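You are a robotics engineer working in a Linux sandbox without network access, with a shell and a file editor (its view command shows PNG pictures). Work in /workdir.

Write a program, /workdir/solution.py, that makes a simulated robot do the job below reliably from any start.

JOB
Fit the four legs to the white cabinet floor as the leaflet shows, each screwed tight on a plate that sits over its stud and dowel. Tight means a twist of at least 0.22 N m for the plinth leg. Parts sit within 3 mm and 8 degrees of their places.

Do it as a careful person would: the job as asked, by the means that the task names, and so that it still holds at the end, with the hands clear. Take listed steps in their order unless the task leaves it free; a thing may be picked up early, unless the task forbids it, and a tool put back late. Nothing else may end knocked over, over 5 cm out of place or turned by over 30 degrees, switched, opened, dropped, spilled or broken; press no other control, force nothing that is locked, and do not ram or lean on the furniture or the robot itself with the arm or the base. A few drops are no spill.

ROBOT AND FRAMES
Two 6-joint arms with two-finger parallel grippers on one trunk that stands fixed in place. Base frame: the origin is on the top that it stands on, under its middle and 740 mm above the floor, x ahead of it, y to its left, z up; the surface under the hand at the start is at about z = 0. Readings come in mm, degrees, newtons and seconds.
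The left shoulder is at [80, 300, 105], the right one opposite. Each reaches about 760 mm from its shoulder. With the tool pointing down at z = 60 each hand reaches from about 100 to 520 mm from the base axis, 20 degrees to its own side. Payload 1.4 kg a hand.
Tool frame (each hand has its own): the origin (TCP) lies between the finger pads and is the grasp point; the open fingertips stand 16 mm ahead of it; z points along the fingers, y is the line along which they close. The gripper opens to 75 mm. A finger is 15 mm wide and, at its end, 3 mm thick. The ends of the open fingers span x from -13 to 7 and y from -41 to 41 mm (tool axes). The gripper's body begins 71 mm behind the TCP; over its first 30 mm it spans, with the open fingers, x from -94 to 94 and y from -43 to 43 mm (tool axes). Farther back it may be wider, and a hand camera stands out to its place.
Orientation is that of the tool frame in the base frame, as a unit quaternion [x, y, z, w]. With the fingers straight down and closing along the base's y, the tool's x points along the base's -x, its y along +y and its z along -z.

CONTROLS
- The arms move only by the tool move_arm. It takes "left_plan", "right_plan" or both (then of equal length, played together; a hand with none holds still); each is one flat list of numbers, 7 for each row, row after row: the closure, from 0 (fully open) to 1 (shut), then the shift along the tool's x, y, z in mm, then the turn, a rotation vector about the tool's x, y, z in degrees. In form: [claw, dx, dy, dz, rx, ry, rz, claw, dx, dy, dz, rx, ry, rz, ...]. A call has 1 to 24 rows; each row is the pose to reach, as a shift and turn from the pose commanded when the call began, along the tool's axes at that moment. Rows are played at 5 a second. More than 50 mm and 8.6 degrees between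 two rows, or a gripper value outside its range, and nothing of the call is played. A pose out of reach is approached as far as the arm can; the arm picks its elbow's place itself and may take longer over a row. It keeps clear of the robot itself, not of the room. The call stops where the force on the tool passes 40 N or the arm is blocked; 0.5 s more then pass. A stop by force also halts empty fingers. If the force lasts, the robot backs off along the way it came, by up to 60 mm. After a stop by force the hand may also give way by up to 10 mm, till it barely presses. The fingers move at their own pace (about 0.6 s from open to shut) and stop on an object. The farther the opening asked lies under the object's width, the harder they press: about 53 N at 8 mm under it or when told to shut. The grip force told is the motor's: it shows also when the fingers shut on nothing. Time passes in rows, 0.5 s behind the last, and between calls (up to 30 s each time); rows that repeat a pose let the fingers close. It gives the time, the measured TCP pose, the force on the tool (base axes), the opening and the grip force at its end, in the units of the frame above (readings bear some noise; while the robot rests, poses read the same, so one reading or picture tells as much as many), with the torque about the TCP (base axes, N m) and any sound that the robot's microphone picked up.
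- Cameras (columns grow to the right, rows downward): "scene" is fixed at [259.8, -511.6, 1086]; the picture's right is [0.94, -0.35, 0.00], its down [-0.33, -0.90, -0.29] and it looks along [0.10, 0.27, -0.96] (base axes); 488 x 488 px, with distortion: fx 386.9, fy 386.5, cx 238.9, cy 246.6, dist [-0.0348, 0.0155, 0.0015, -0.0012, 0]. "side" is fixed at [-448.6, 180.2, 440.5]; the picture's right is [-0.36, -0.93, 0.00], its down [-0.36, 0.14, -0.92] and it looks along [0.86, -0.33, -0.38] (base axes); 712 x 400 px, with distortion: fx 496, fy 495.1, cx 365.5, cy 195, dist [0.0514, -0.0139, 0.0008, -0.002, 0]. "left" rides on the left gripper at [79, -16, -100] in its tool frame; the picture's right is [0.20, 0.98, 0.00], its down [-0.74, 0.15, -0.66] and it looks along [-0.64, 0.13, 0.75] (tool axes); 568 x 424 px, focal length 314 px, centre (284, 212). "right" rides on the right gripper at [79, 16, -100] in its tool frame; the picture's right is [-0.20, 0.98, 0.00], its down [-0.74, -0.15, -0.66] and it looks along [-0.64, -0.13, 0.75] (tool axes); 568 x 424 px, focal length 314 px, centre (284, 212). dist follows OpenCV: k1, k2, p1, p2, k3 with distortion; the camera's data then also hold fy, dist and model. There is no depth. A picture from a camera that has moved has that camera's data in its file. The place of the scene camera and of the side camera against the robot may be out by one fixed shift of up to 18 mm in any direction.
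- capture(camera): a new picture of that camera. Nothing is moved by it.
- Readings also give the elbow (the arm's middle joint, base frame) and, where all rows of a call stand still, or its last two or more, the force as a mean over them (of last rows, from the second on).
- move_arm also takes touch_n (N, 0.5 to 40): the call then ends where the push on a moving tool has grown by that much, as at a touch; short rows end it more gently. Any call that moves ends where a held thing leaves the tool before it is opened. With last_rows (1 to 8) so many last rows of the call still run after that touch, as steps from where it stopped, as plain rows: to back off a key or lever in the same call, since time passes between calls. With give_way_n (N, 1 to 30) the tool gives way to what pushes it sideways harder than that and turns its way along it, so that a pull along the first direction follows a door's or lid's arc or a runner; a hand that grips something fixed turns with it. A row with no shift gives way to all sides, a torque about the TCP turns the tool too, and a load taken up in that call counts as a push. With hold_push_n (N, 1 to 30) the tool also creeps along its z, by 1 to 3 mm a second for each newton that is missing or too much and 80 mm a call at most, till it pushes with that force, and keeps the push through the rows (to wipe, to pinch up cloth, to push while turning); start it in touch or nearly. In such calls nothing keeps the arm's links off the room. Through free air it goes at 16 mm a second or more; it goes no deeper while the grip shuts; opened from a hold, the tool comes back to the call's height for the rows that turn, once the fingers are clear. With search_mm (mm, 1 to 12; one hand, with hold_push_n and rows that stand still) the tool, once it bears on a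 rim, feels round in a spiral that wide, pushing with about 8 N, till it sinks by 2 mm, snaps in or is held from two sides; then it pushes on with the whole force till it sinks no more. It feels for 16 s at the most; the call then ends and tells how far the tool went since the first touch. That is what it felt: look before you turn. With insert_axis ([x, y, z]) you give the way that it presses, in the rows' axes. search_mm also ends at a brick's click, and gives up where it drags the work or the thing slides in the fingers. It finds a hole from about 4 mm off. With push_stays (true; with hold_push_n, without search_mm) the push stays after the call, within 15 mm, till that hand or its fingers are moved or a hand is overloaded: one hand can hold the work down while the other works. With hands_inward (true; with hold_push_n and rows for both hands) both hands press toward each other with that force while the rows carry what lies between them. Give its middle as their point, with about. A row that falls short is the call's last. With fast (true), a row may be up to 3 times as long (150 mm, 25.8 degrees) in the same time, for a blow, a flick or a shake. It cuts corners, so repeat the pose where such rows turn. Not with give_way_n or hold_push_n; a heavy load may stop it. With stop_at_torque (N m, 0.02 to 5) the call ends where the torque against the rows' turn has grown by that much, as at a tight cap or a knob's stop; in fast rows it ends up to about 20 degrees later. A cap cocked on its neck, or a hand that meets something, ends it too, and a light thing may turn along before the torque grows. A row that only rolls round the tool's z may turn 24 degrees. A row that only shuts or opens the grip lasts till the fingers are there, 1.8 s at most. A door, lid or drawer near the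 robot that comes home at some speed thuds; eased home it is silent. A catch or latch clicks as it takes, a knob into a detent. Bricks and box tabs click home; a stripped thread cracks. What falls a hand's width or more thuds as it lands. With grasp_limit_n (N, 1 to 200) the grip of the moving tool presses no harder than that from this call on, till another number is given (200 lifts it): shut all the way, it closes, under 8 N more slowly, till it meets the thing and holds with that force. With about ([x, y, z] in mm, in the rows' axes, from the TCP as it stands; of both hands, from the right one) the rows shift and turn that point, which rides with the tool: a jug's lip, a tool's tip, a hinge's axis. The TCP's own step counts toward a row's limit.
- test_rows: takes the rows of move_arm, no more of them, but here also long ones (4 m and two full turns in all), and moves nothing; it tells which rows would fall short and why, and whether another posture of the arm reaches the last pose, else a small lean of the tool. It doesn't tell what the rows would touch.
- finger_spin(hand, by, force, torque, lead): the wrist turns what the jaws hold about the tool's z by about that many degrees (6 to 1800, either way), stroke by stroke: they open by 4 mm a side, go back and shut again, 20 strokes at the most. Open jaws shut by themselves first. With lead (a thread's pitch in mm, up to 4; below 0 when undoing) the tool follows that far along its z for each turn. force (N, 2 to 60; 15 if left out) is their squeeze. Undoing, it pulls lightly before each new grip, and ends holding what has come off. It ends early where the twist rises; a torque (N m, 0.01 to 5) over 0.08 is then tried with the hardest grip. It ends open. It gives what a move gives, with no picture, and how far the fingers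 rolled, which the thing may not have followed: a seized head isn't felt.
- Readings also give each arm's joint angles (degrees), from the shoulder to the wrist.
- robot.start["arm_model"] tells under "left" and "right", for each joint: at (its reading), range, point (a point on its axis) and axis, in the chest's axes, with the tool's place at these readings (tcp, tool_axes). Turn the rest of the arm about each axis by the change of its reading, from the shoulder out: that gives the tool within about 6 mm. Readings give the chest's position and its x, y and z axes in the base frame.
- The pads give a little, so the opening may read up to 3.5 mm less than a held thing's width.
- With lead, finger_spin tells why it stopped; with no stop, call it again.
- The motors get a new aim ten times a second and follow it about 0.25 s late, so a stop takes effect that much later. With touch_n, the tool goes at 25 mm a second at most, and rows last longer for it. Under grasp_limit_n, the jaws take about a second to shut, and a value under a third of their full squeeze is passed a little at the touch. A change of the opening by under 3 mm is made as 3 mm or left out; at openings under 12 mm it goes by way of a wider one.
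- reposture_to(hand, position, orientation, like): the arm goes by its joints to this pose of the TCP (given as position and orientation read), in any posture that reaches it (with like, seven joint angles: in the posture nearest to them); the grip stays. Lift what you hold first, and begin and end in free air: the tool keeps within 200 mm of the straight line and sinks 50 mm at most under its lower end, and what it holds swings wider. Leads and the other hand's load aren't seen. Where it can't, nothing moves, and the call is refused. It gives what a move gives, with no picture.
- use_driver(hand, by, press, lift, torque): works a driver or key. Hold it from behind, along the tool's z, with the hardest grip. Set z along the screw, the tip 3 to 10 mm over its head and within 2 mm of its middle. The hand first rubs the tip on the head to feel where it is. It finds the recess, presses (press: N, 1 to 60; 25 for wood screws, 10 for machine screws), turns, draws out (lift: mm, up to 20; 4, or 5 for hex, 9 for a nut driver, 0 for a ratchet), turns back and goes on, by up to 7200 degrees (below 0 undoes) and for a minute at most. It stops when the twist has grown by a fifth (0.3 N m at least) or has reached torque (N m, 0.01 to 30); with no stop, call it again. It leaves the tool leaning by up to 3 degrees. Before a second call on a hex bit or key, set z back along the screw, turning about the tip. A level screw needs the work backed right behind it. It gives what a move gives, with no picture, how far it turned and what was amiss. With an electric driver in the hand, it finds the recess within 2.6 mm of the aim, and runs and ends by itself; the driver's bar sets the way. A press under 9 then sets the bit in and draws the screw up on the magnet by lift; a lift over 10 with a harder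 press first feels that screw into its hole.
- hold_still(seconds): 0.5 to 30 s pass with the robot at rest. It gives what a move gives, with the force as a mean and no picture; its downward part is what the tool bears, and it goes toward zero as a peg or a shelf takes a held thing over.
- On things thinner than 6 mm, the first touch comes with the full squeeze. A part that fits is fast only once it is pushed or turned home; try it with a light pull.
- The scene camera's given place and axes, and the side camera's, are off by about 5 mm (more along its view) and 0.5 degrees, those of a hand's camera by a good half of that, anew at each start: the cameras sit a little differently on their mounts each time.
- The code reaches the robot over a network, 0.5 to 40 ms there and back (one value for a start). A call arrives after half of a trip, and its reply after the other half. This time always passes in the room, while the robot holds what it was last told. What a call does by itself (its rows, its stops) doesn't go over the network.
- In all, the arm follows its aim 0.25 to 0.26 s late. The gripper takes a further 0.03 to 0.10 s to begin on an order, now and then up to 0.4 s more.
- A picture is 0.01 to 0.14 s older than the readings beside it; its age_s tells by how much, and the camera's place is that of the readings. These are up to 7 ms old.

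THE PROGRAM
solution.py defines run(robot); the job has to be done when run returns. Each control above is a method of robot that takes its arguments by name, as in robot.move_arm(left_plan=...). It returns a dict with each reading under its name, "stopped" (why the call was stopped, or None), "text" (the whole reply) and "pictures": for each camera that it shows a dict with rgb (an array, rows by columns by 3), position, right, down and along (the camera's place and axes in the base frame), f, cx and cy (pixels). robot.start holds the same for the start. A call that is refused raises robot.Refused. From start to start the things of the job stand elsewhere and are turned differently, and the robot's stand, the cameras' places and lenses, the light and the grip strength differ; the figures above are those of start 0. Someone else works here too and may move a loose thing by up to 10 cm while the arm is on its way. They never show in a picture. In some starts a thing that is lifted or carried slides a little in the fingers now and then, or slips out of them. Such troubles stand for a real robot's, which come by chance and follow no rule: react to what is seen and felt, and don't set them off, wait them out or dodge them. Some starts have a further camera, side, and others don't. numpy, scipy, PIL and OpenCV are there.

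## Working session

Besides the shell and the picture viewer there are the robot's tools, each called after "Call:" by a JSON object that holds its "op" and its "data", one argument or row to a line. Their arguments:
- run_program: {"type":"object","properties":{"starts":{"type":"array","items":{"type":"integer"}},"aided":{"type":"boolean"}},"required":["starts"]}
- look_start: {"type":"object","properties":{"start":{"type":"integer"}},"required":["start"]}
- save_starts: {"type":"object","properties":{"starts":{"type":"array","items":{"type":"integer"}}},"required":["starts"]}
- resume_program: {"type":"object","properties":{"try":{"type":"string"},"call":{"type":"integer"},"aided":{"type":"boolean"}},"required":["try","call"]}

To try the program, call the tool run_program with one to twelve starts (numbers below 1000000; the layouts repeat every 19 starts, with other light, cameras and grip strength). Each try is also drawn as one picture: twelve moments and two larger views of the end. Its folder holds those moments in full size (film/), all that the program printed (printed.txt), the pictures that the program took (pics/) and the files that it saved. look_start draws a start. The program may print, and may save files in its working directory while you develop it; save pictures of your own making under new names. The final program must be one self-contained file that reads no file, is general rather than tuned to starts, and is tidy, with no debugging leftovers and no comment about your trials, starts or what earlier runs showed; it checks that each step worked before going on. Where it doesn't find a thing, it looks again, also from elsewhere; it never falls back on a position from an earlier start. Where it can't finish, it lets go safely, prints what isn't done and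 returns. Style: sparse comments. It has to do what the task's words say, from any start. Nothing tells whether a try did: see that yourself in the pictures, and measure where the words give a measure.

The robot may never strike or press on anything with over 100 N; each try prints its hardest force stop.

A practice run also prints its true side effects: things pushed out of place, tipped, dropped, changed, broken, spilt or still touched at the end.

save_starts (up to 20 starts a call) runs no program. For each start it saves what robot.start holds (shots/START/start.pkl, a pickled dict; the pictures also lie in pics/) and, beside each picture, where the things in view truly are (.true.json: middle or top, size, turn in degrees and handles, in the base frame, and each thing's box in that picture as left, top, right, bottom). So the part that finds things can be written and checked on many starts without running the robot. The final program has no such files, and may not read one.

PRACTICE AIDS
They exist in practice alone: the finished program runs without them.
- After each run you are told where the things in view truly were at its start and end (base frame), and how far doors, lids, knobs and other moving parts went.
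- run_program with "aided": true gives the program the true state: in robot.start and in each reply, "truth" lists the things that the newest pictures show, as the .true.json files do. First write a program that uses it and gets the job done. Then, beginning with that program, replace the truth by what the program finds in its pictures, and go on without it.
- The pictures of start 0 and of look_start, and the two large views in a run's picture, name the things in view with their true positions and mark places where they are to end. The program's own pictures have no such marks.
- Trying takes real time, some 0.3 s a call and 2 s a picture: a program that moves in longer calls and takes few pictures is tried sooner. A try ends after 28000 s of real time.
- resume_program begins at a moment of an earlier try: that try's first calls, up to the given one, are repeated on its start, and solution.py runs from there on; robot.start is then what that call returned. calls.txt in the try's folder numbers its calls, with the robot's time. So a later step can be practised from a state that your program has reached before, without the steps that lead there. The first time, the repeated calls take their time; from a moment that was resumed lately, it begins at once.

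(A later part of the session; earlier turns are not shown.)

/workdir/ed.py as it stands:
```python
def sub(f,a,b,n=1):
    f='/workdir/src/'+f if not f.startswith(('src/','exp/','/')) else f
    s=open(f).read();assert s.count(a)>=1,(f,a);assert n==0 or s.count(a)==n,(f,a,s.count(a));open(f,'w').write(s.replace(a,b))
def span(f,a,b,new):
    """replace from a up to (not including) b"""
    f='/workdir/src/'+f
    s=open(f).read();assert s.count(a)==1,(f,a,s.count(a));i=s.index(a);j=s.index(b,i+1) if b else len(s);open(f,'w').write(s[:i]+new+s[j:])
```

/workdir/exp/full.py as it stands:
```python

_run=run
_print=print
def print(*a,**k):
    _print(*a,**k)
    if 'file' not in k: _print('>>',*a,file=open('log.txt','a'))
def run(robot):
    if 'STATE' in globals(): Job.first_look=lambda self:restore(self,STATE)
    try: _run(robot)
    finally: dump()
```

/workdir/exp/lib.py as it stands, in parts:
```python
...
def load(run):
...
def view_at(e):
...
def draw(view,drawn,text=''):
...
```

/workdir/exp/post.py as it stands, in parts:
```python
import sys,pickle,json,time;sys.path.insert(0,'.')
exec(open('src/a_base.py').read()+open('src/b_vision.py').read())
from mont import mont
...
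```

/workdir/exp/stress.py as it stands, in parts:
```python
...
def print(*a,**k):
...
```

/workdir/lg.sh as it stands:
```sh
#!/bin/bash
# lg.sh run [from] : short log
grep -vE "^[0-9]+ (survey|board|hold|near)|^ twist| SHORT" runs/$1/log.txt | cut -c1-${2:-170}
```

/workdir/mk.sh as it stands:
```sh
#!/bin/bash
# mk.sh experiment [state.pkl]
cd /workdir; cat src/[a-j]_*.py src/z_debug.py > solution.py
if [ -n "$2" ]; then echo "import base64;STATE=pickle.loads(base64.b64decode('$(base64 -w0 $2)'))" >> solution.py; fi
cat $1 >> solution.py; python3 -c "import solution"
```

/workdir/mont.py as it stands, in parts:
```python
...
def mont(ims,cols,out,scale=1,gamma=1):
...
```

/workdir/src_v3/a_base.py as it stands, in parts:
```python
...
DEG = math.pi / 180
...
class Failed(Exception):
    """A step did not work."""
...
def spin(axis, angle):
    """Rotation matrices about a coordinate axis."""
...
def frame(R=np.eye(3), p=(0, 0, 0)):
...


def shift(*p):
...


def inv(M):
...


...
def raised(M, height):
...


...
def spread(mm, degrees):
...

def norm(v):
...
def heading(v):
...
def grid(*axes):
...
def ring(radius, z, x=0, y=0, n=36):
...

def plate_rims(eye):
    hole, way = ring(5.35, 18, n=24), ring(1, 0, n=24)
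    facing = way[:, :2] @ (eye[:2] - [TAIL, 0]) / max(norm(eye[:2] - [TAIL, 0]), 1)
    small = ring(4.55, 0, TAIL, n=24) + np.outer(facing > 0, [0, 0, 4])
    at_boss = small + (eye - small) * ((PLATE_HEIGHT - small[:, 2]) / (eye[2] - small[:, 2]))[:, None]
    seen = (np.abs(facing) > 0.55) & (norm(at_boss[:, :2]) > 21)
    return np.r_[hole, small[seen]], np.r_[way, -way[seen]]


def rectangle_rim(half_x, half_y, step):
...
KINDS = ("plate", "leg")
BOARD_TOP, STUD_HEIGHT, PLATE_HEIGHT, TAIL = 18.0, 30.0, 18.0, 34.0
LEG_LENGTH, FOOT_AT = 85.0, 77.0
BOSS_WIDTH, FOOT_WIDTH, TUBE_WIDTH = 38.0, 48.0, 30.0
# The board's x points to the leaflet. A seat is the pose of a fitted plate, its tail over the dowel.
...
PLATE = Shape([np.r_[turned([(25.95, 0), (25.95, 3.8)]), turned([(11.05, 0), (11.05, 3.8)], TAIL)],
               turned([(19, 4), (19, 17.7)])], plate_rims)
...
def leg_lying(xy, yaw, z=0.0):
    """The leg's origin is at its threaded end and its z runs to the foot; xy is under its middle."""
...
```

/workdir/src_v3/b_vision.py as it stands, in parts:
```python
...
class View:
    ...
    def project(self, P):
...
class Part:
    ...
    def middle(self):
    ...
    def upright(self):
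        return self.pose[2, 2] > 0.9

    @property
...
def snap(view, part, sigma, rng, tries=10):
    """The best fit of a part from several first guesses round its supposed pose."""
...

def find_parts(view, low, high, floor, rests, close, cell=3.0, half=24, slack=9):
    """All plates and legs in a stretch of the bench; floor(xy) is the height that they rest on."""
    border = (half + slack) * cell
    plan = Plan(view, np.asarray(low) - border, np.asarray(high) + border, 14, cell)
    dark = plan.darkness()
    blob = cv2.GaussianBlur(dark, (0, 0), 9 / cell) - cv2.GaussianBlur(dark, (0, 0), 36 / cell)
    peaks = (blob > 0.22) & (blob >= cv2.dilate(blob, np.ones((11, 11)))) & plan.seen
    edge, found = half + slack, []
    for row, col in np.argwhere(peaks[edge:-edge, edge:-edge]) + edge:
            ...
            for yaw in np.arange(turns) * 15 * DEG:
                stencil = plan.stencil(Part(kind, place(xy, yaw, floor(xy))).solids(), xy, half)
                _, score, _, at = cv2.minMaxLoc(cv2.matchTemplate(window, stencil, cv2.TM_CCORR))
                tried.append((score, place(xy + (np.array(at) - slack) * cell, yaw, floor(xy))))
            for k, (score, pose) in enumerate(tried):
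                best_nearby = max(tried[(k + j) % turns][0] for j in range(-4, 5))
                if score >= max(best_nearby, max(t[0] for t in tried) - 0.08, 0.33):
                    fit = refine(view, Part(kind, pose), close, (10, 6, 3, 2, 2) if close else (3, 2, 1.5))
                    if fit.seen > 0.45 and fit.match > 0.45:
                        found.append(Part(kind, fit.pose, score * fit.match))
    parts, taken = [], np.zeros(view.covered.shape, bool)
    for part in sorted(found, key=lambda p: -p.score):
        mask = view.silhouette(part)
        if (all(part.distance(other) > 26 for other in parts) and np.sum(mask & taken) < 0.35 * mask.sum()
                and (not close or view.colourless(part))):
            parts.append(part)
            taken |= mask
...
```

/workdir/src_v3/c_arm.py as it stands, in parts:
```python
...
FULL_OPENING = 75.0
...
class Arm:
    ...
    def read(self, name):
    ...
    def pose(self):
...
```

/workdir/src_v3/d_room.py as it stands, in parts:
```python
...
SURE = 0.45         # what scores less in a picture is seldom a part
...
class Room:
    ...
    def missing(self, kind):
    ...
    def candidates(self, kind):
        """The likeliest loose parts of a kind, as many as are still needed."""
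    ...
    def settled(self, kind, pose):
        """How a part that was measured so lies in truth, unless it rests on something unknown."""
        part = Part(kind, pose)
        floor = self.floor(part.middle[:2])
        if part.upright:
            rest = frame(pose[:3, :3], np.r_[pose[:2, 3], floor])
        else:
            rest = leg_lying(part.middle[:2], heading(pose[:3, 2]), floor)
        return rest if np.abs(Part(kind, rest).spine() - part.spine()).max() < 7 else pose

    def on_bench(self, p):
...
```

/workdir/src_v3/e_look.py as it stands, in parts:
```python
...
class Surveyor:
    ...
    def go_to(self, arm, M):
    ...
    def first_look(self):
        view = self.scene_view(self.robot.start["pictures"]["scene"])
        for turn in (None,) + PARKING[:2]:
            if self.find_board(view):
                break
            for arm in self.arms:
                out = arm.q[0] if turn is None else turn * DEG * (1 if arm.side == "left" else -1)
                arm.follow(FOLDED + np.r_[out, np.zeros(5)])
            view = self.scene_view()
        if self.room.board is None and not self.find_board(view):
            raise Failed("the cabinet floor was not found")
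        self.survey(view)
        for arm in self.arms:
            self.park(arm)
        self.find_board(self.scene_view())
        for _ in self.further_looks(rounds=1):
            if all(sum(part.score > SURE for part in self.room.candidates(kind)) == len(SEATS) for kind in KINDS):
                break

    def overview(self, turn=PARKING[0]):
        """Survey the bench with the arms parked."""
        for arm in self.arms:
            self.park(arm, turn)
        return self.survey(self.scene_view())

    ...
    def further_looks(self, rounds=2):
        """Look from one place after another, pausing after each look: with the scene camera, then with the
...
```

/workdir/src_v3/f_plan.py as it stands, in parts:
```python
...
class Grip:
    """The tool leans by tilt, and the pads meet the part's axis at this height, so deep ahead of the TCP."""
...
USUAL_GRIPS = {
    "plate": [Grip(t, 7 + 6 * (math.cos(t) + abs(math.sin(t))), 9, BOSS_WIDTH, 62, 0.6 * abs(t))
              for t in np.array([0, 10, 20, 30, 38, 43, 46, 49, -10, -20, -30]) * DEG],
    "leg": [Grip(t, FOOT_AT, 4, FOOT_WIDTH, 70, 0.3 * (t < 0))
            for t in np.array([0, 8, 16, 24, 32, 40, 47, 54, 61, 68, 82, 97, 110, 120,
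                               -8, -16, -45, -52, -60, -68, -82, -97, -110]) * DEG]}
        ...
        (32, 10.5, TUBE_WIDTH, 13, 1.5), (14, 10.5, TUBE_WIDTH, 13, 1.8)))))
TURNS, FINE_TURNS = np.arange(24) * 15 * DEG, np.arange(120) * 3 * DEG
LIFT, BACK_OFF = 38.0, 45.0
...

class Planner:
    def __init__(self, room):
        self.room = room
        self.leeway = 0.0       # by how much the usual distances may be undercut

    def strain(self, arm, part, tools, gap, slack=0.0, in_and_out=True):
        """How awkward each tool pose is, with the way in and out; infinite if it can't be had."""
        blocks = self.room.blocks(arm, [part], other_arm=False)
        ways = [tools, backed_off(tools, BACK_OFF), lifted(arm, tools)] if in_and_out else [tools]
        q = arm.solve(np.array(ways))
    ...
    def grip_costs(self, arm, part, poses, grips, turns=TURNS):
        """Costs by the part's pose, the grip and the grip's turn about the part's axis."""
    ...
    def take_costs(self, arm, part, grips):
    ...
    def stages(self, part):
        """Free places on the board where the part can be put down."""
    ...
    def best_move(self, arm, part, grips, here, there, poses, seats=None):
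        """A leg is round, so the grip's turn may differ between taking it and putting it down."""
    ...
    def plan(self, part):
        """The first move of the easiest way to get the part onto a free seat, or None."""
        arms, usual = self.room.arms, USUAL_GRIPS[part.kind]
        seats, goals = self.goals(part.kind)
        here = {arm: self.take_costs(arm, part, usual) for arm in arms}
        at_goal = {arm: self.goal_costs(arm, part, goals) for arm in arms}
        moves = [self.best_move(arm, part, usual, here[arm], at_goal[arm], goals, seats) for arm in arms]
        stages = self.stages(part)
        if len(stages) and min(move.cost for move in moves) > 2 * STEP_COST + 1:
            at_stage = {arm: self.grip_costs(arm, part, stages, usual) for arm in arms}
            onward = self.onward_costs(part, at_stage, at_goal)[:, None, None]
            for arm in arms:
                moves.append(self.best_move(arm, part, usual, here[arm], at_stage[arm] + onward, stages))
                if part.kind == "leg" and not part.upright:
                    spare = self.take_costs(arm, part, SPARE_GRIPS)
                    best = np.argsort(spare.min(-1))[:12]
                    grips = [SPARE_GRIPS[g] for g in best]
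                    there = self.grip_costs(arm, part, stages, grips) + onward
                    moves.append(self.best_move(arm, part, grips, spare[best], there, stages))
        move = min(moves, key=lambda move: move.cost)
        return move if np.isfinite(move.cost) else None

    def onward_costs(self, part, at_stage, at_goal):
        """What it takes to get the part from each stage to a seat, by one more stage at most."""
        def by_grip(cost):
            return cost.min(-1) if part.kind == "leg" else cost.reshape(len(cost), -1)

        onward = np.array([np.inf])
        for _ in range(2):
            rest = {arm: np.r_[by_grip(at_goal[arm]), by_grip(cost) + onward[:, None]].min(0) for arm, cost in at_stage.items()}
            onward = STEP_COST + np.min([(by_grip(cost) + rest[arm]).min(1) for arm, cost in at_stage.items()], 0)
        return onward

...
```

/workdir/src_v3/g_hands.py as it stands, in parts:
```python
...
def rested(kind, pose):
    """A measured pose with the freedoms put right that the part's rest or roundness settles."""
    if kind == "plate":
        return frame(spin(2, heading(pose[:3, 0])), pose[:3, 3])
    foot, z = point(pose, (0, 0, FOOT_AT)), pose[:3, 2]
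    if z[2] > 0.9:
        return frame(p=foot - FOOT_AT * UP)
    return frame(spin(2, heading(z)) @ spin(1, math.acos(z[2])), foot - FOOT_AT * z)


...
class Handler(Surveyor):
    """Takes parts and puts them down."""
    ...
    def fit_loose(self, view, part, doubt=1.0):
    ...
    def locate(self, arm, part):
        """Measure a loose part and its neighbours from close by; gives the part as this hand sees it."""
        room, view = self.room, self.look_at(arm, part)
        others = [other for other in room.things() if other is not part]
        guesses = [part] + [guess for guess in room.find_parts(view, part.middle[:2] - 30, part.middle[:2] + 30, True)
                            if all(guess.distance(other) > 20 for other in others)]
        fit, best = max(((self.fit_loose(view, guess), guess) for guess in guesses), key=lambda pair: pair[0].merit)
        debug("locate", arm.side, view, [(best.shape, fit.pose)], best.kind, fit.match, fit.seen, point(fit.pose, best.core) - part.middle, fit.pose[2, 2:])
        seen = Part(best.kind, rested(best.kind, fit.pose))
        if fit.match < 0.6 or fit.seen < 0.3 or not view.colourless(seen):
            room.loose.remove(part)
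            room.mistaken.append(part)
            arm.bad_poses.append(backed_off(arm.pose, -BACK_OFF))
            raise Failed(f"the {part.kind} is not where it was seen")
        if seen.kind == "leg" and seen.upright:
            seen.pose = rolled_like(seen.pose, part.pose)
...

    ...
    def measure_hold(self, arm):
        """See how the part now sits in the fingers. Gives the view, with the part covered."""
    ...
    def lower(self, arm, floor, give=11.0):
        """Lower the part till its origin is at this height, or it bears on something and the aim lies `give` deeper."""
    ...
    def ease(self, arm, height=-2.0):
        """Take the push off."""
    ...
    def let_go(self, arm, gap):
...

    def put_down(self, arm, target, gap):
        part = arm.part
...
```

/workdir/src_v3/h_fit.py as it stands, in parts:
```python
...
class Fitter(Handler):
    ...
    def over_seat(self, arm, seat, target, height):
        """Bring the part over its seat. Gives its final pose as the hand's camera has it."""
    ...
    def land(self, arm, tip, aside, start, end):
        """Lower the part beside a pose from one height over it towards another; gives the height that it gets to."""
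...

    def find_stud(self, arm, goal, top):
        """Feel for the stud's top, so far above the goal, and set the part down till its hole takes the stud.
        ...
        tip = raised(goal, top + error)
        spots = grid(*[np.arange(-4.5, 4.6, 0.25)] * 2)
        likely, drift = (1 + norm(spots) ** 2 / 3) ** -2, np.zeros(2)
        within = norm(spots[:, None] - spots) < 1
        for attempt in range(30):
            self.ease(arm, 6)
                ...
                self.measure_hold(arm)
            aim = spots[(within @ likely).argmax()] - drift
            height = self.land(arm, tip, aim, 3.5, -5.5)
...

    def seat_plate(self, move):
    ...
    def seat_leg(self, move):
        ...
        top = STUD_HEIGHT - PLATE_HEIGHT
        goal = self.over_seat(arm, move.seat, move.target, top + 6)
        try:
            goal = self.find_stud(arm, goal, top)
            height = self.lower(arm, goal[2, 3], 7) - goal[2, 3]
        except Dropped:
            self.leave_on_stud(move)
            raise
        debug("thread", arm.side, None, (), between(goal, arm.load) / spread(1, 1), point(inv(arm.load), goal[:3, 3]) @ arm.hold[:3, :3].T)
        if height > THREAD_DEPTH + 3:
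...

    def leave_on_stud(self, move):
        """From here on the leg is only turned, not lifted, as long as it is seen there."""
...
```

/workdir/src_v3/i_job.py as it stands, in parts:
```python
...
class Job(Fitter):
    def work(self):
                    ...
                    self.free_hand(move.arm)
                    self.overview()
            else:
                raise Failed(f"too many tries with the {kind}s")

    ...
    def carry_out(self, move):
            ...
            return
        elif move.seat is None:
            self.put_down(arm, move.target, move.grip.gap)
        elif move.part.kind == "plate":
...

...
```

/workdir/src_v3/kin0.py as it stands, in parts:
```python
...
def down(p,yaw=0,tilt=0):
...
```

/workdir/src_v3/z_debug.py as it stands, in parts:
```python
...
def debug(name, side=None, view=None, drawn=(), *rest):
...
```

```bash
cd /workdir && python3 - <<'E'
from ed import *
span('a_base.py','def plate_rims(eye):','    return np.r_[hole, small[seen]]','''def plate_rims(eye):
    """The stud's hole, and what the eye sees through the dowel's hole."""
    above = eye[2] > 0
    hole, way = ring(5.35, PLATE_HEIGHT * above, n=24), ring(1, 0, n=24)
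    facing = way[:, :2] @ (eye[:2] - [TAIL, 0]) / max(norm(eye[:2] - [TAIL, 0]), 1)
    small = ring(4.55, 0, TAIL, n=24) + np.outer((facing > 0) == above, [0, 0, 4])
    at_boss = small + (eye - small) * ((PLATE_HEIGHT - small[:, 2]) / (eye[2] - small[:, 2]))[:, None]
    seen = (np.abs(facing) > 0.55) & (norm(at_boss[:, :2]) > 21 * above)
''')
sub('a_base.py','BOSS_WIDTH, FOOT_WIDTH, TUBE_WIDTH = 38.0, 48.0, 30.0','BOSS_WIDTH, FLANGE_WIDTH, FOOT_WIDTH, TUBE_WIDTH = 38.0, 52.0, 48.0, 30.0')
sub('b_vision.py','        return self.pose[2, 2] > 0.9\n','        return self.pose[2, 2] > (0.985 if self.kind == "plate" else 0.9)\n')
sub('b_vision.py','if fit.seen > 0.45 and fit.match > 0.45:','if fit.seen > 0.25 and fit.match > (0.45 if fit.seen > 0.45 else 0.85):')
sub('b_vision.py','''def find_parts(view, low''','''def snap_fallen_plate(view, flat, rng):
    """A better fit than the flat one, if the plate leans on something or lies upside down."""
    over = flat.pose @ shift(0, 0, 4) @ frame(spin(0, math.pi))
    fits = [snap(view, Part("plate", M), spread((8, 8, 6), (20, 20, 15)), rng, 40) for M in (flat.pose, over)]
    best = max(fits, key=lambda fit: fit.merit)
    return best if best.merit > max(flat.merit + 0.08, 0.75) else flat


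def find_parts(view, low''')
sub('d_room.py','''        else:
            rest = leg_lying(part.middle[:2], heading(pose[:3, 2]), floor)
''','''        elif kind == "leg":
            rest = leg_lying(part.middle[:2], heading(pose[:3, 2]), floor)
        else:
            rest = pose
''')
sub('g_hands.py','''        return frame(spin(2, heading(pose[:3, 0])), pose[:3, 3])
''','''        return frame(spin(2, heading(pose[:3, 0])), pose[:3, 3]) if Part(kind, pose).upright else pose
''')
sub('g_hands.py','''        debug("locate",''','''        if best.kind == "plate" and fit.match < 0.88:
            fit = snap_fallen_plate(view, fit, self.rng)
        debug("locate",''')
E
cat > exp/t_fall.py <<'E'
exec(open('/workdir/exp/lib.py').read())
H=Handler.__new__(Handler);H.rng=np.random.default_rng(0);ims=[]
import re
for run in sorted(sum((glob.glob('/workdir/runs/'+p) for p in sys.argv[1:]),[])):
    run=run.split('/')[-1];L=load(run)
    txt=open(f'/workdir/runs/{run}/log.txt' if os.path.exists(f'/workdir/runs/{run}/log.txt') else f'/workdir/runs/{run}/printed.txt').read()
    for m in re.finditer(r'^(\d+) locate \w+ plate (\S+) (\S+)',txt,re.M):
        i=int(m[1])
        if float(m[2])>=.88: continue
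        e=L[i];v=view_at(e);t=time.time();f=H.fit_loose(v,Part('plate',rested('plate',e['drawn'][0])));g=snap_fallen_plate(v,f,H.rng)
        print(run,i,'flat %.2f'%f.match,'->' if g is not f else '==','%.2f tilt %.0f'%(g.match,math.acos(np.clip(g.pose[2,2],-1,1))/DEG),g.pose[:3,3],'%.1fs'%(time.time()-t),flush=True)
        if g is not f: ims.append(draw(v,[(PLATE,g.pose)],f'{run[4:]} {i}')[:520,250:900])
mont(ims[:30],6,'/workdir/v/a.png',.45)
E
python3 exp/t_fall.py '026_*' '023_*' '024_*'
```

```text
023_start6 34 flat 0.00 == 0.00 tilt 0 [ 337.59 -194.22   -0.01] 1.3s
024_start11 17 flat 0.87 == 0.87 tilt 1 [283.55 579.83   2.79] 0.9s
024_start17 18 flat 0.00 == 0.00 tilt 0 [221.21 260.46  -0.01] 1.0s
024_start4 45 flat 0.13 == 0.13 tilt 0 [ 181.53 -236.35    1.64] 1.0s
026_start1 13 flat 0.76 -> 1.00 tilt 179 [221.14 139.3   34.52] 1.0s
026_start1 16 flat 0.73 -> 0.94 tilt 177 [217.73 133.73  35.93] 1.0s
026_start1 19 flat 0.70 -> 0.94 tilt 179 [171.12 150.78  18.49] 1.0s
026_start1 22 flat 0.82 -> 1.00 tilt 180 [175.78 155.05  17.33] 0.7s
026_start1 44 flat 0.65 -> 0.96 tilt 178 [173.32 142.57  17.02] 1.0s
026_start1 47 flat 0.84 -> 0.94 tilt 179 [173.78 142.2   19.25] 0.7s
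026_start1 48 flat 0.66 -> 0.97 tilt 179 [175.68 144.79  18.63] 1.0s
026_start1 51 flat 0.80 -> 0.93 tilt 178 [173.66 146.28  17.16] 1.0s
026_start1 70 flat 0.63 -> 0.96 tilt 180 [176.16 149.05  19.43] 1.0s
026_start1 73 flat 0.59 -> 0.91 tilt 180 [173.18 152.01  19.6 ] 1.0s
026_start1 75 flat 0.63 -> 0.92 tilt 180 [173.43 150.71  19.97] 1.1s
026_start1 77 flat 0.40 == 0.40 tilt 0 [ 677.32 -418.32   -1.1 ] 1.0s
026_start1 103 flat 0.36 == 0.36 tilt 0 [ 140.95 -117.93   -0.55] 1.1s
026_start1 139 flat 0.79 -> 0.89 tilt 8 [174.08 146.41  15.26] 1.1s
026_start1 142 flat 0.65 -> 0.83 tilt 179 [172.93 146.71  19.46] 1.1s
026_start1 145 flat 0.63 -> 0.93 tilt 179 [171.25 131.92  18.5 ] 1.2s
026_start1 148 flat 0.84 -> 0.94 tilt 179 [173.4  132.76  18.29] 0.8s
026_start1 152 flat 0.86 -> 0.98 tilt 179 [152.05 122.34  18.67] 0.8s
026_start1 155 flat 0.71 -> 0.96 tilt 179 [151.61 120.38  19.3 ] 1.2s
026_start1 158 flat 0.78 -> 0.97 tilt 179 [152.26 120.77  19.01] 1.1s
026_start1 161 flat 0.63 -> 0.97 tilt 179 [131.03 123.85  19.07] 1.1s
026_start1 163 flat 0.51 -> 0.91 tilt 179 [129.36 131.49  20.52] 1.0s
026_start1 165 flat 0.32 == 0.32 tilt 0 [ 662.43 -433.23    1.69] 1.0s
026_start1 207 flat 0.60 -> 0.94 tilt 179 [129.78 130.1   21.66] 1.0s
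026_start1 210 flat 0.53 -> 0.93 tilt 179 [155.79 113.99  19.22] 1.0s
026_start1 212 flat 0.54 -> 0.96 tilt 179 [154.28 117.68  19.35] 1.0s
026_start1 215 flat 0.42 == 0.42 tilt 2 [ 662.4  -403.85    9.98] 1.0s
026_start1 254 flat 0.86 -> 0.96 tilt 178 [153.07 112.67  19.44] 0.7s
026_start1 255 flat 0.61 -> 0.91 tilt 180 [154.55 115.33  19.33] 1.0s
026_start1 256 flat 0.87 -> 0.98 tilt 179 [153.78 114.13  19.07] 0.7s
026_start1 259 flat 0.62 -> 0.82 tilt 180 [155.11 118.72  20.98] 1.0s
026_start1 262 flat 0.83 -> 0.92 tilt 179 [153.7  129.53  19.36] 0.7s
026_start1 265 flat 0.67 -> 0.91 tilt 179 [151.01 124.44  19.99] 1.0s
026_start1 268 flat 0.58 -> 0.94 tilt 179 [153.1  116.24  18.81] 1.0s
026_start1 270 flat 0.64 -> 0.93 tilt 178 [153.06 123.12  20.54] 1.0s
026_start1 273 flat 0.36 -> 0.94 tilt 179 [159.97 128.4   19.97] 1.0s
026_start1 275 flat 0.44 == 0.44 tilt 5 [ 648.11 -429.63    7.88] 1.0s
026_start1 310 flat 0.84 -> 0.96 tilt 179 [160.5  124.33  18.75] 0.8s
026_start1 313 flat 0.87 -> 0.99 tilt 178 [158.88 119.97  19.29] 0.8s
026_start1 317 flat 0.52 -> 0.89 tilt 180 [166.86 132.86  19.28] 1.1s
026_start1 319 flat 0.80 -> 0.91 tilt 7 [165.96 139.06  17.15] 0.9s
026_start1 323 flat 0.66 -> 0.95 tilt 180 [165.51 136.5   19.17] 1.2s
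026_start1 326 flat 0.65 -> 0.89 tilt 180 [164.9  142.07  19.15] 1.2s
026_start1 329 flat 0.84 == 0.84 tilt 0 [164.53 135.97  15.19] 0.8s
026_start1 332 flat 0.62 -> 0.90 tilt 179 [164.74 143.18  20.02] 1.1s
026_start1 335 flat 0.65 -> 0.96 tilt 180 [165.36 148.81  18.94] 1.1s
026_start1 338 flat 0.62 -> 0.91 tilt 180 [157.07 144.69  20.2 ] 1.1s
026_start1 341 flat 0.61 -> 0.95 tilt 179 [155.57 140.43  18.61] 1.2s
026_start11 20 flat 0.84 == 0.84 tilt 1 [282.97 580.54   0.77] 0.9s
026_start11 38 flat 0.81 -> 0.92 tilt 10 [333.78 756.1    9.77] 0.8s
026_start11 42 flat 0.68 -> 0.92 tilt 165 [365.44 667.97  14.08] 1.0s
026_start14 20 flat 0.61 -> 0.94 tilt 19 [ 382.06 -319.13    7.77] 1.0s
026_start14 21 flat 0.61 -> 0.75 tilt 17 [ 386.99 -320.22    0.49] 1.0s
026_start14 28 flat 0.74 == 0.74 tilt 0 [ 380.49 -250.65   -0.82] 1.0s
026_start14 37 flat 0.43 == 0.43 tilt 1 [ 396.11 -328.21    3.41] 1.0s
026_start14 58 flat 0.37 == 0.37 tilt 0 [102.98  56.62  -0.61] 1.0s
026_start14 60 flat 0.60 -> 0.82 tilt 18 [ 385.28 -325.7     8.67] 1.0s
026_start14 115 flat 0.47 == 0.47 tilt 2 [ 400.76 -319.38   -1.88] 1.0s
026_start14 122 flat 0.44 == 0.44 tilt 1 [81.75 35.23 -7.43] 1.0s
026_start14 127 flat 0.61 -> 0.95 tilt 18 [ 385.6  -324.83    8.6 ] 1.0s
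026_start14 162 flat 0.65 -> 0.80 tilt 159 [ 383.76 -326.86    9.95] 1.0s
026_start14 165 flat 0.57 == 0.57 tilt 0 [ 394.21 -325.97   -0.8 ] 1.0s
026_start14 170 flat 0.43 == 0.43 tilt 0 [95.46 25.79  0.8 ] 1.0s
026_start14 172 flat 0.61 -> 0.91 tilt 18 [ 388.34 -314.06    8.58] 1.0s
026_start14 198 flat 0.64 -> 0.83 tilt 17 [ 387.57 -316.21    7.97] 1.0s
026_start14 199 flat 0.63 -> 0.96 tilt 18 [ 386.62 -316.41    9.53] 1.1s
026_start14 206 flat 0.80 -> 0.90 tilt 7 [ 336.6  -232.06   20.03] 1.0s
026_start3 34 flat 0.82 -> 0.93 tilt 7 [284.86 172.05  20.42] 0.7s
026_start4 54 flat 0.04 == 0.04 tilt 0 [148.13 -46.48  -0.31] 1.0s
```

```bash
cd /workdir && cat > exp/t_fall2.py <<'E'
exec(open('/workdir/exp/lib.py').read())
H=Handler.__new__(Handler);H.rng=np.random.default_rng(0);ims=[]
for run,ids in (('026_start11',(38,42)),('026_start14',(20,21,37,60,115,162,165,206)),('026_start3',(34,)),('026_start1',(139,))):
    L=load(run)
    for i in ids:
        e=L[i];v=view_at(e);t=time.time();f=H.fit_loose(v,Part('plate',rested('plate',e['drawn'][0])));g=snap_fallen_plate(v,f,H.rng)
        print(run,i,'flat %.2f'%f.match,'->' if g is not f else '==','%.2f tilt %.0f'%(g.match,math.acos(np.clip(g.pose[2,2],-1,1))/DEG),g.pose[:3,3],'%.1fs'%(time.time()-t),flush=True)
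        u=(v.project(g.pose[None,:3,3])[0]*2).astype(int);u=np.clip(u,170,(1136-170,848-170))
        ims.append(draw(v,[(PLATE,g.pose)])[u[1]-170:u[1]+170,u[0]-170:u[0]+170].copy());cv2.putText(ims[-1],f'{run[9:]}/{i}',(5,25),0,.9,(0,255,255),2)
mont(ims[:30],6,'/workdir/v/a.png',1)
E
python3 exp/t_fall2.py; ./lg.sh 026_start11 150 | grep -A12 "^38 locate" | head -20
```

```text
026_start11 38 flat 0.81 -> 0.92 tilt 10 [333.77 756.09   9.79] 0.7s
026_start11 42 flat 0.68 -> 0.92 tilt 165 [365.44 667.97  14.07] 1.0s
026_start14 20 flat 0.60 -> 0.95 tilt 19 [ 382.06 -319.13    7.76] 1.0s
026_start14 21 flat 0.60 -> 0.95 tilt 19 [ 382.26 -319.84    7.72] 1.0s
026_start14 37 flat 0.51 -> 0.77 tilt 18 [ 385.19 -326.96    8.89] 1.0s
026_start14 60 flat 0.62 -> 0.98 tilt 18 [ 385.02 -325.65    9.18] 1.0s
026_start14 115 flat 0.48 == 0.48 tilt 2 [ 400.66 -319.4    -1.9 ] 1.0s
026_start14 162 flat 0.66 == 0.66 tilt 0 [ 382.01 -328.72   -1.41] 1.0s
026_start14 165 flat 0.49 == 0.49 tilt 0 [ 393.14 -326.39    0.48] 1.0s
026_start14 206 flat 0.86 == 0.86 tilt 2 [ 336.72 -232.39   21.23] 1.0s
026_start3 34 flat 0.82 -> 0.93 tilt 7 [284.86 172.05  20.42] 0.7s
026_start1 139 flat 0.79 -> 0.90 tilt 8 [174.07 146.41  15.2 ] 1.0s
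38 locate left plate 0.83 1.00 [-0.82  0.83  3.47] [ 1.   11.84]
 grip left 38.10 [ 0.94 -0.79  0.3  -0.08 -0.14 -0.08] [ 0.54 -0.8  -0.49 -0.06 -0.14 -0.19] [-0.4  1.2 -0.1]
 DROP left plate [366. 620.  87.] 0.90
>> Trying again: the plate slipped out of the left hand.
 MOVE left plate [367. 668.   9.] cost 3.6 tilt -10 h 14 seat 2 [213. 439.  18.] t 257.60
 arrive left [ 1.45 -0.87 -0.62 -0.07 -0.06 -0.2 ]
42 locate left plate 0.67 1.00 [-2.2   0.54 11.16] [ 1.   11.18]
 grip left 36.00 [-0.22  0.24  0.48  0.28 -0.24 -0.04] [ 0.97  0.44  0.69  0.18 -0.12 -0.05] [0.  1.5 0.9]
 DROP left plate [386. 567.  88.] 0.91
>> Trying again: the plate slipped out of the left hand.
 MOVE left plate [377. 584.   9.] cost 3.2 tilt 0 h 13 seat 0 [357. 440.  18.] t 284.30
 arrive left [ 0.18  0.34 -0.64  0.17 -0.11  0.06]
46 locate left plate 0.92 1.00 [-0.45  2.12  1.65] [1.   1.65]
```

View /workdir/v/a.png

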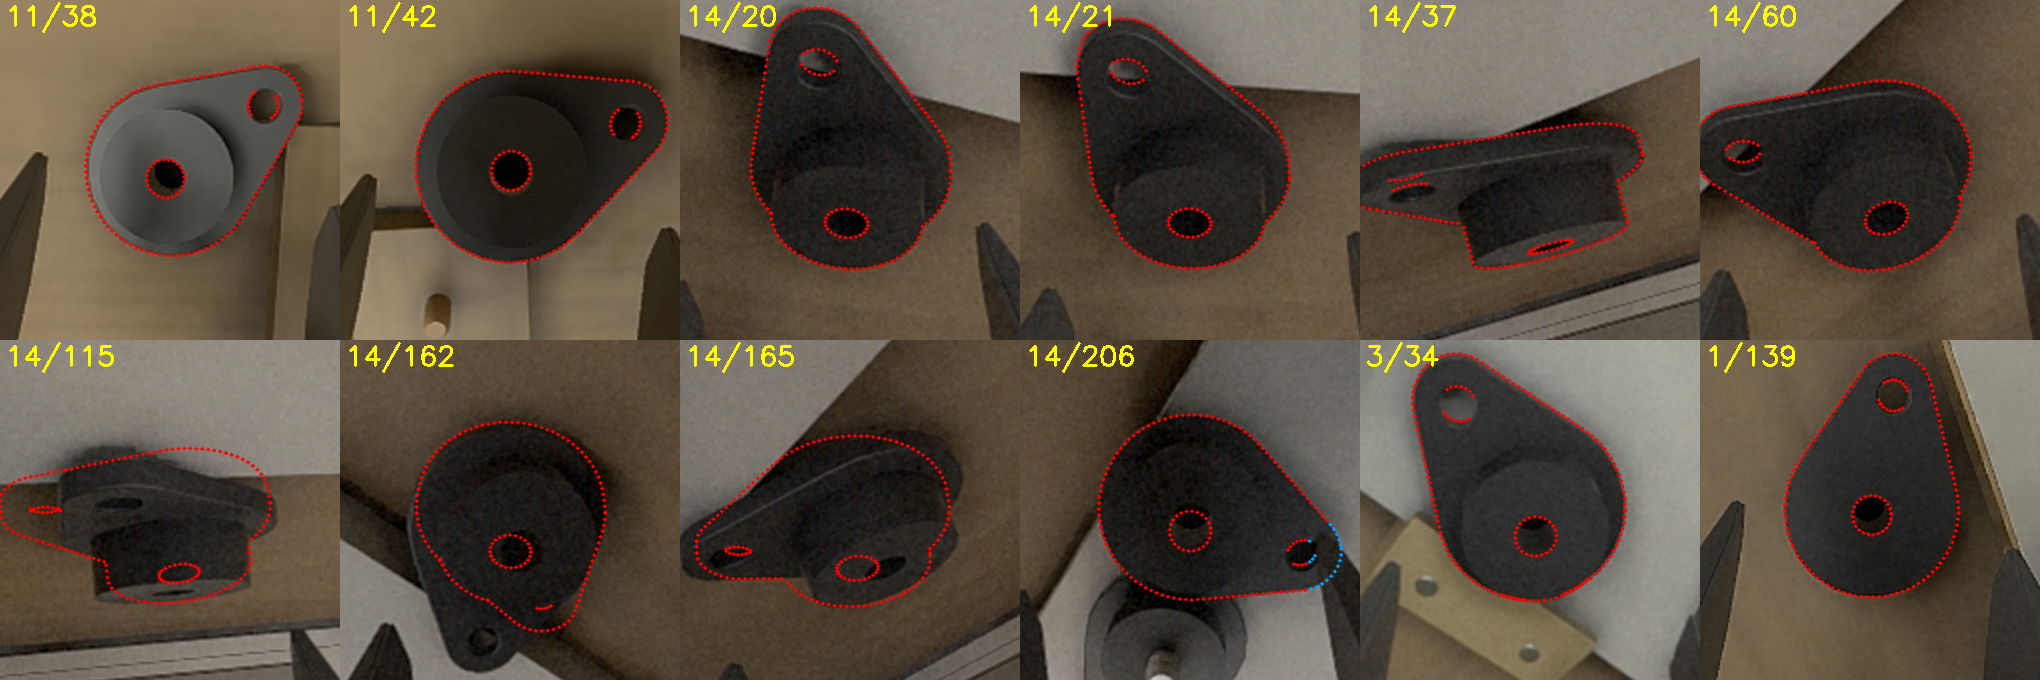

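```bash
cd /workdir && python3 - <<'E'
from ed import *
span('b_vision.py','    over = flat.pose @ shift(0, 0, 4)','    return best if best.merit','''    over = flat.pose @ shift(0, 0, 4) @ frame(spin(0, math.pi))
    best = max(snap(view, Part("plate", over), spread((8, 8, 4), (1.5, 1.5, 20)), rng, 20),
               snap(view, Part("plate", flat.pose), spread((8, 8, 6), (15, 15, 25)), rng, 80), key=lambda f: f.merit)
''')
sub('f_plan.py','TURNS, FINE_TURNS =','''# For a plate that lies upside down.
FLANGE_GRIPS = [Grip(math.pi + t, 2, 7, FLANGE_WIDTH, 70, 0) for t in np.array([-30, -20, 0, 30, 40, 47]) * DEG]
TURNS, FINE_TURNS =''')
sub('f_plan.py','''        arms, usual = self.room.arms, USUAL_GRIPS[part.kind]
''','''        if part.kind == "plate" and part.pose[2, 2] < 0:
            return self.turning_over(part)
        arms, usual = self.room.arms, USUAL_GRIPS[part.kind]
''')
sub('f_plan.py','''        move = min(moves, key=lambda move: move.cost)
        return move if np.isfinite(move.cost) else None
''','''        return easiest(moves)
''',2)
sub('f_plan.py','''class Planner:
''','''def easiest(moves):
    return min((move for move in moves if np.isfinite(move.cost)), key=lambda move: move.cost, default=None)


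class Planner:
''')
sub('f_plan.py','''    def onward_costs(''','''    def turning_over(self, plate):
        """Take the plate across its flange and tip it past its edge, as low over the board as the hand can get."""
        tipped = np.array([raised(self.stages(plate), height) @ frame(spin(1, tip))
                           for height in (45, 60, 75, 90) for tip in (45 * DEG, -45 * DEG)]).reshape(-1, 4, 4)
        across = np.where(np.abs(np.sin(TURNS)) < 0.3, 0, np.inf)
        return easiest(self.best_move(arm, plate, FLANGE_GRIPS, self.take_costs(arm, plate, FLANGE_GRIPS) + across,
                                      self.grip_costs(arm, plate, tipped, FLANGE_GRIPS) + tipped[:, 2:3, 3:] / 15, tipped)
                       for arm in self.room.arms if len(tipped))

    def onward_costs(''')
sub('g_hands.py','''    def put_down(self''','''    def turn_over(self, arm, target):
        self.go_to(arm, target @ inv(arm.hold))
        self.let_go(arm, FULL_OPENING)
        self.take_stock()

    def put_down(self''')
sub('i_job.py','''        elif move.seat is None:
''','''        elif move.grip in FLANGE_GRIPS:
            self.turn_over(arm, move.target)
        elif move.seat is None:
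''')
sub('i_job.py','''                    self.overview()
''','''                    self.take_stock()
''')
span('e_look.py','        for _ in self.further_looks(rounds=1):','    def overview(','''        self.take_stock()

    def take_stock(self):
        """Look about till every loose part is accounted for, so that none is in the way unseen."""
        for _ in self.further_looks(rounds=1):
            if all(sum(part.score > SURE for part in self.room.candidates(kind)) == self.room.missing(kind)
                   for kind in KINDS):
                return

''')
span('h_fit.py','    def find_stud(','        spots = grid(','''    def feel_top(self, arm, expected):
        """Set the part's face, beside its hole, on the stud; gives the pose in which the hole would be on its top."""
        error = self.land(arm, expected, 7 * arm.pose[:2, 1], 8, -9)
        debug("felt", arm.side, None, (), error, arm.read("ft_force"))
        if abs(error) > 7:
            raise Failed("the stud was not felt where it should be")
        self.ease(arm, 6)
        return raised(expected, error)

    def find_stud(self, arm, goal, top):
        """Set the part down on the stud, whose top is so far above the goal, till its hole takes the stud.
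        Gives the goal at the height that was felt."""
''')
span('h_fit.py','        for attempt in range(30):','            aim = spots','''        felt_with = None
        for attempt in range(30):
            if felt_with is None or abs((inv(felt_with) @ arm.hold)[2, 3]) > 1.5:
                tip, felt_with = self.feel_top(arm, raised(goal, top)), arm.hold
            if attempt % 3 == 0:
                self.measure_hold(arm)
''')
E
sed -n '/def feel_top/,/def seat_plate/p' src/h_fit.py
```

```text
    def feel_top(self, arm, expected):
        """Set the part's face, beside its hole, on the stud; gives the pose in which the hole would be on its top."""
        error = self.land(arm, expected, 7 * arm.pose[:2, 1], 8, -9)
        debug("felt", arm.side, None, (), error, arm.read("ft_force"))
        if abs(error) > 7:
            raise Failed("the stud was not felt where it should be")
        self.ease(arm, 6)
        return raised(expected, error)

    def find_stud(self, arm, goal, top):
        """Set the part down on the stud, whose top is so far above the goal, till its hole takes the stud.
        Gives the goal at the height that was felt."""
        spots = grid(*[np.arange(-4.5, 4.6, 0.25)] * 2)
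        likely, drift = (1 + norm(spots) ** 2 / 3) ** -2, np.zeros(2)
        within = norm(spots[:, None] - spots) < 1
        felt_with = None
        for attempt in range(30):
            if felt_with is None or abs((inv(felt_with) @ arm.hold)[2, 3]) > 1.5:
                tip, felt_with = self.feel_top(arm, raised(goal, top)), arm.hold
            if attempt % 3 == 0:
                self.measure_hold(arm)
            aim = spots[(within @ likely).argmax()] - drift
            height = self.land(arm, tip, aim, 3.5, -5.5)
            landed = (arm.load - tip)[:2, 3]
            debug("stud", arm.side, None, (), attempt, aim + drift, landed, height, arm.read("ft_force"))
            if height < -3.5:
                self.measure_hold(arm)
                if arm.load[2, 3] - tip[2, 3] < -3:
                    return raised(goal, error)
            likely *= 1 - 0.85 * np.exp(-norm(spots - landed) ** 4)
            drift += 0.4 * (landed - aim - drift)
        raise Failed(f"the {arm.part.kind} did not go over its stud")

    def seat_plate(self, move):
```

```bash
cd /workdir && python3 - <<'E'
from ed import *
span('h_fit.py','    def feel_top(','    def seat_plate(','''    def feel_top(self, arm, expected):
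        """Set the part's face, beside its hole, on the stud; gives its pose with the hole at the stud's top."""
        error = self.land(arm, expected, 7 * arm.pose[:2, 1], 8, -9)
        debug("felt", arm.side, None, (), error, arm.read("ft_force"))
        if abs(error) > 7:
            raise Failed("the stud was not felt where it should be")
        self.ease(arm, 6)
        self.measure_hold(arm)
        return raised(expected, error)

    def find_stud(self, arm, goal, top):
        """Set the part down on the stud, whose top is so far above the goal, till its hole takes the stud.
        Gives the goal at the height that was felt."""
        spots = grid(*[np.arange(-4.5, 4.6, 0.25)] * 2)
        likely, drift = (1 + norm(spots) ** 2 / 3) ** -2, np.zeros(2)
        within = norm(spots[:, None] - spots) < 1
        felt_with = None
        for attempt in range(32):
            if felt_with is None or abs((inv(felt_with) @ arm.hold)[2, 3]) > 1.8:
                felt_with = arm.hold
                tip = self.feel_top(arm, raised(goal, top))
                continue
            aim = spots[(within @ likely).argmax()] - drift
            height = self.land(arm, tip, aim, 3.5, -5.5)
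            landed = (arm.load - tip)[:2, 3]
            debug("stud", arm.side, None, (), attempt, aim + drift, landed, height, arm.read("ft_force"))
            if height < -3.5:
                self.measure_hold(arm)
                if arm.load[2, 3] - tip[2, 3] < -3:
                    return raised(tip, -top)
            likely *= 1 - 0.85 * np.exp(-norm(spots - landed) ** 4)
            drift += 0.4 * (landed - aim - drift)
            self.ease(arm, 6 - min(height, 0))
            if attempt % 3 == 0:
                self.measure_hold(arm)
        raise Failed(f"the {arm.part.kind} did not go over its stud")

''')
sub('h_fit.py','''        goal = self.over_seat(arm, move.seat, move.target, top + 6)
        try:
            goal = self.find_stud(arm, goal, top)
            height = self.lower(arm, goal[2, 3], 7) - goal[2, 3]
        except Dropped:
            self.leave_on_stud(move)
            raise
''','''        try:
            goal = self.find_stud(arm, self.over_seat(arm, move.seat, move.target, top + 6), top)
            height = self.lower(arm, goal[2, 3], 7) - goal[2, 3]
        except Dropped:
            if norm((arm.load - move.target)[:2, 3]) < 15:
                self.leave_on_stud(move)
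            raise
''')
E
grep -n "t=\|^[0-9]* " runs/026_start1/calls.txt | head -5; awk '{print}' runs/026_start1/calls.txt | grep -n "" | sed -n '60,110p' | cut -c1-90; cat exp/e9.py
```

```text
1:1 3.8 s test_rows
2:2 7.8 s move_arm
3:3 7.8 s test_rows
4:4 11.7 s move_arm
5:5 11.7 s capture
60:60 80.3 s move_arm
61:61 80.3 s capture
62:62 81.7 s test_rows
63:63 86.8 s move_arm
64:64 88.0 s move_arm
65:65 89.0 s hold_still
66:66 89.0 s capture
67:67 90.2 s test_rows
68:68 90.9 s move_arm
69:69 91.7 s move_arm
70:70 92.7 s hold_still
71:71 92.7 s capture
72:72 94.1 s move_arm
73:73 94.8 s move_arm
74:74 95.7 s move_arm
75:75 96.4 s move_arm
76:76 97.5 s move_arm
77:77 98.6 s move_arm
78:78 99.5 s move_arm
79:79 100.9 s move_arm
80:80 100.9 s test_rows
81:81 106.0 s move_arm
82:82 106.0 s capture
83:83 107.4 s test_rows
84:84 112.8 s move_arm
85:85 114.9 s move_arm
86:86 116.0 s move_arm
87:87 117.0 s hold_still
88:88 117.0 s capture
89:89 118.2 s test_rows
90:90 119.2 s move_arm
91:91 119.9 s move_arm
92:92 120.9 s hold_still
93:93 120.9 s capture
94:94 122.2 s move_arm
95:95 123.2 s move_arm
96:96 124.3 s move_arm
97:97 125.4 s move_arm
98:98 126.3 s move_arm
99:99 127.6 s move_arm
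100:100 127.6 s test_rows
101:101 132.9 s move_arm
102:102 135.1 s move_arm
103:103 135.1 s capture
104:104 136.5 s test_rows
105:105 141.9 s move_arm
106:106 145.4 s move_arm
107:107 146.5 s move_arm
108:108 147.5 s hold_still
109:109 147.5 s capture
110:110 148.2 s test_rows

def run(robot):
    J=Job(robot);restore(J,STATE)
    m=J.next_move('plate');arm=m.arm;arm.gap=m.grip.gap
    J.go_to(arm,backed_off(m.part.pose@m.take,BACK_OFF))
    print(open('log.txt').read(),arm.q/DEG);print(carried(arm.pose,hand_balls(arm.side,62)[-14:]).round())
    robot.capture(camera='scene');robot.capture(camera='right')
```

```bash
cd /workdir && ./mk.sh exp/full.py runs/026_start1/s0080.pkl && echo ok
```

```text
ok
```

Call:
{"op": "resume_program", "data": {
  "try": "026_start1",
  "call": 61
}}

```text
start 1: the program ran to its end; ended at 4763 s after 2765 calls; force stops 0; side effects: none; picture: runs/027_start1/film.png
truly, at the start (base frame, mm): leg plate middle [113.0, 146.0, 9.0], turned -141.0 degrees; leg plate middle [163.0, 552.0, 9.0], turned -148.0 degrees; leg plate middle [453.0, -330.0, 9.0], turned 28.0 degrees; leg plate middle [76.0, -96.0, 9.0], turned 90.0 degrees; plinth leg middle [364.0, 535.0, 20.0], turned 98.0 degrees; plinth leg middle [227.0, 272.0, 20.0], turned 58.0 degrees; plinth leg middle [391.0, -235.0, 20.0], turned -123.0 degrees; plinth leg middle [144.0, -134.0, 20.0], turned 28.0 degrees; leg stand middle [328.0, 415.0, 13.0], turned -67.0 degrees; leg stand middle [244.0, -198.0, 13.0], turned -67.0 degrees; leaflet middle [557.0, 116.0, 133.0], turned -84.0 degrees; brad box middle [670.0, -480.0, 18.0], turned -73.0 degrees
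truly, at the end (base frame, mm): leg plate middle [195.0, 121.0, 27.0], turned 134.0 degrees; leg plate middle [377.0, 201.0, 27.0], turned 90.0 degrees; leg plate middle [233.0, -42.0, 27.0], turned -89.0 degrees; leg plate middle [233.0, 202.0, 27.0], turned 90.0 degrees; plinth leg middle [364.0, 535.0, 20.0], turned 98.0 degrees; plinth leg middle [227.0, 272.0, 20.0], turned 58.0 degrees; plinth leg middle [391.0, -235.0, 20.0], turned -123.0 degrees; plinth leg middle [144.0, -134.0, 20.0], turned 28.0 degrees; leg stand middle [328.0, 415.0, 13.0], turned -67.0 degrees
Trying again: the plate is not where it was seen.
Trying again: the plate is not where it was seen.
Trying again: the plate is not where it was seen.
Trying again: the fingers did not close on the part.
Trying again: the fingers did not close on the part.
Trying again: the plate is not where it was seen.
Giving up: no further plate was found within reach.
Not done: 1 plate(s) not fitted, 4 leg(s) not fitted.
```

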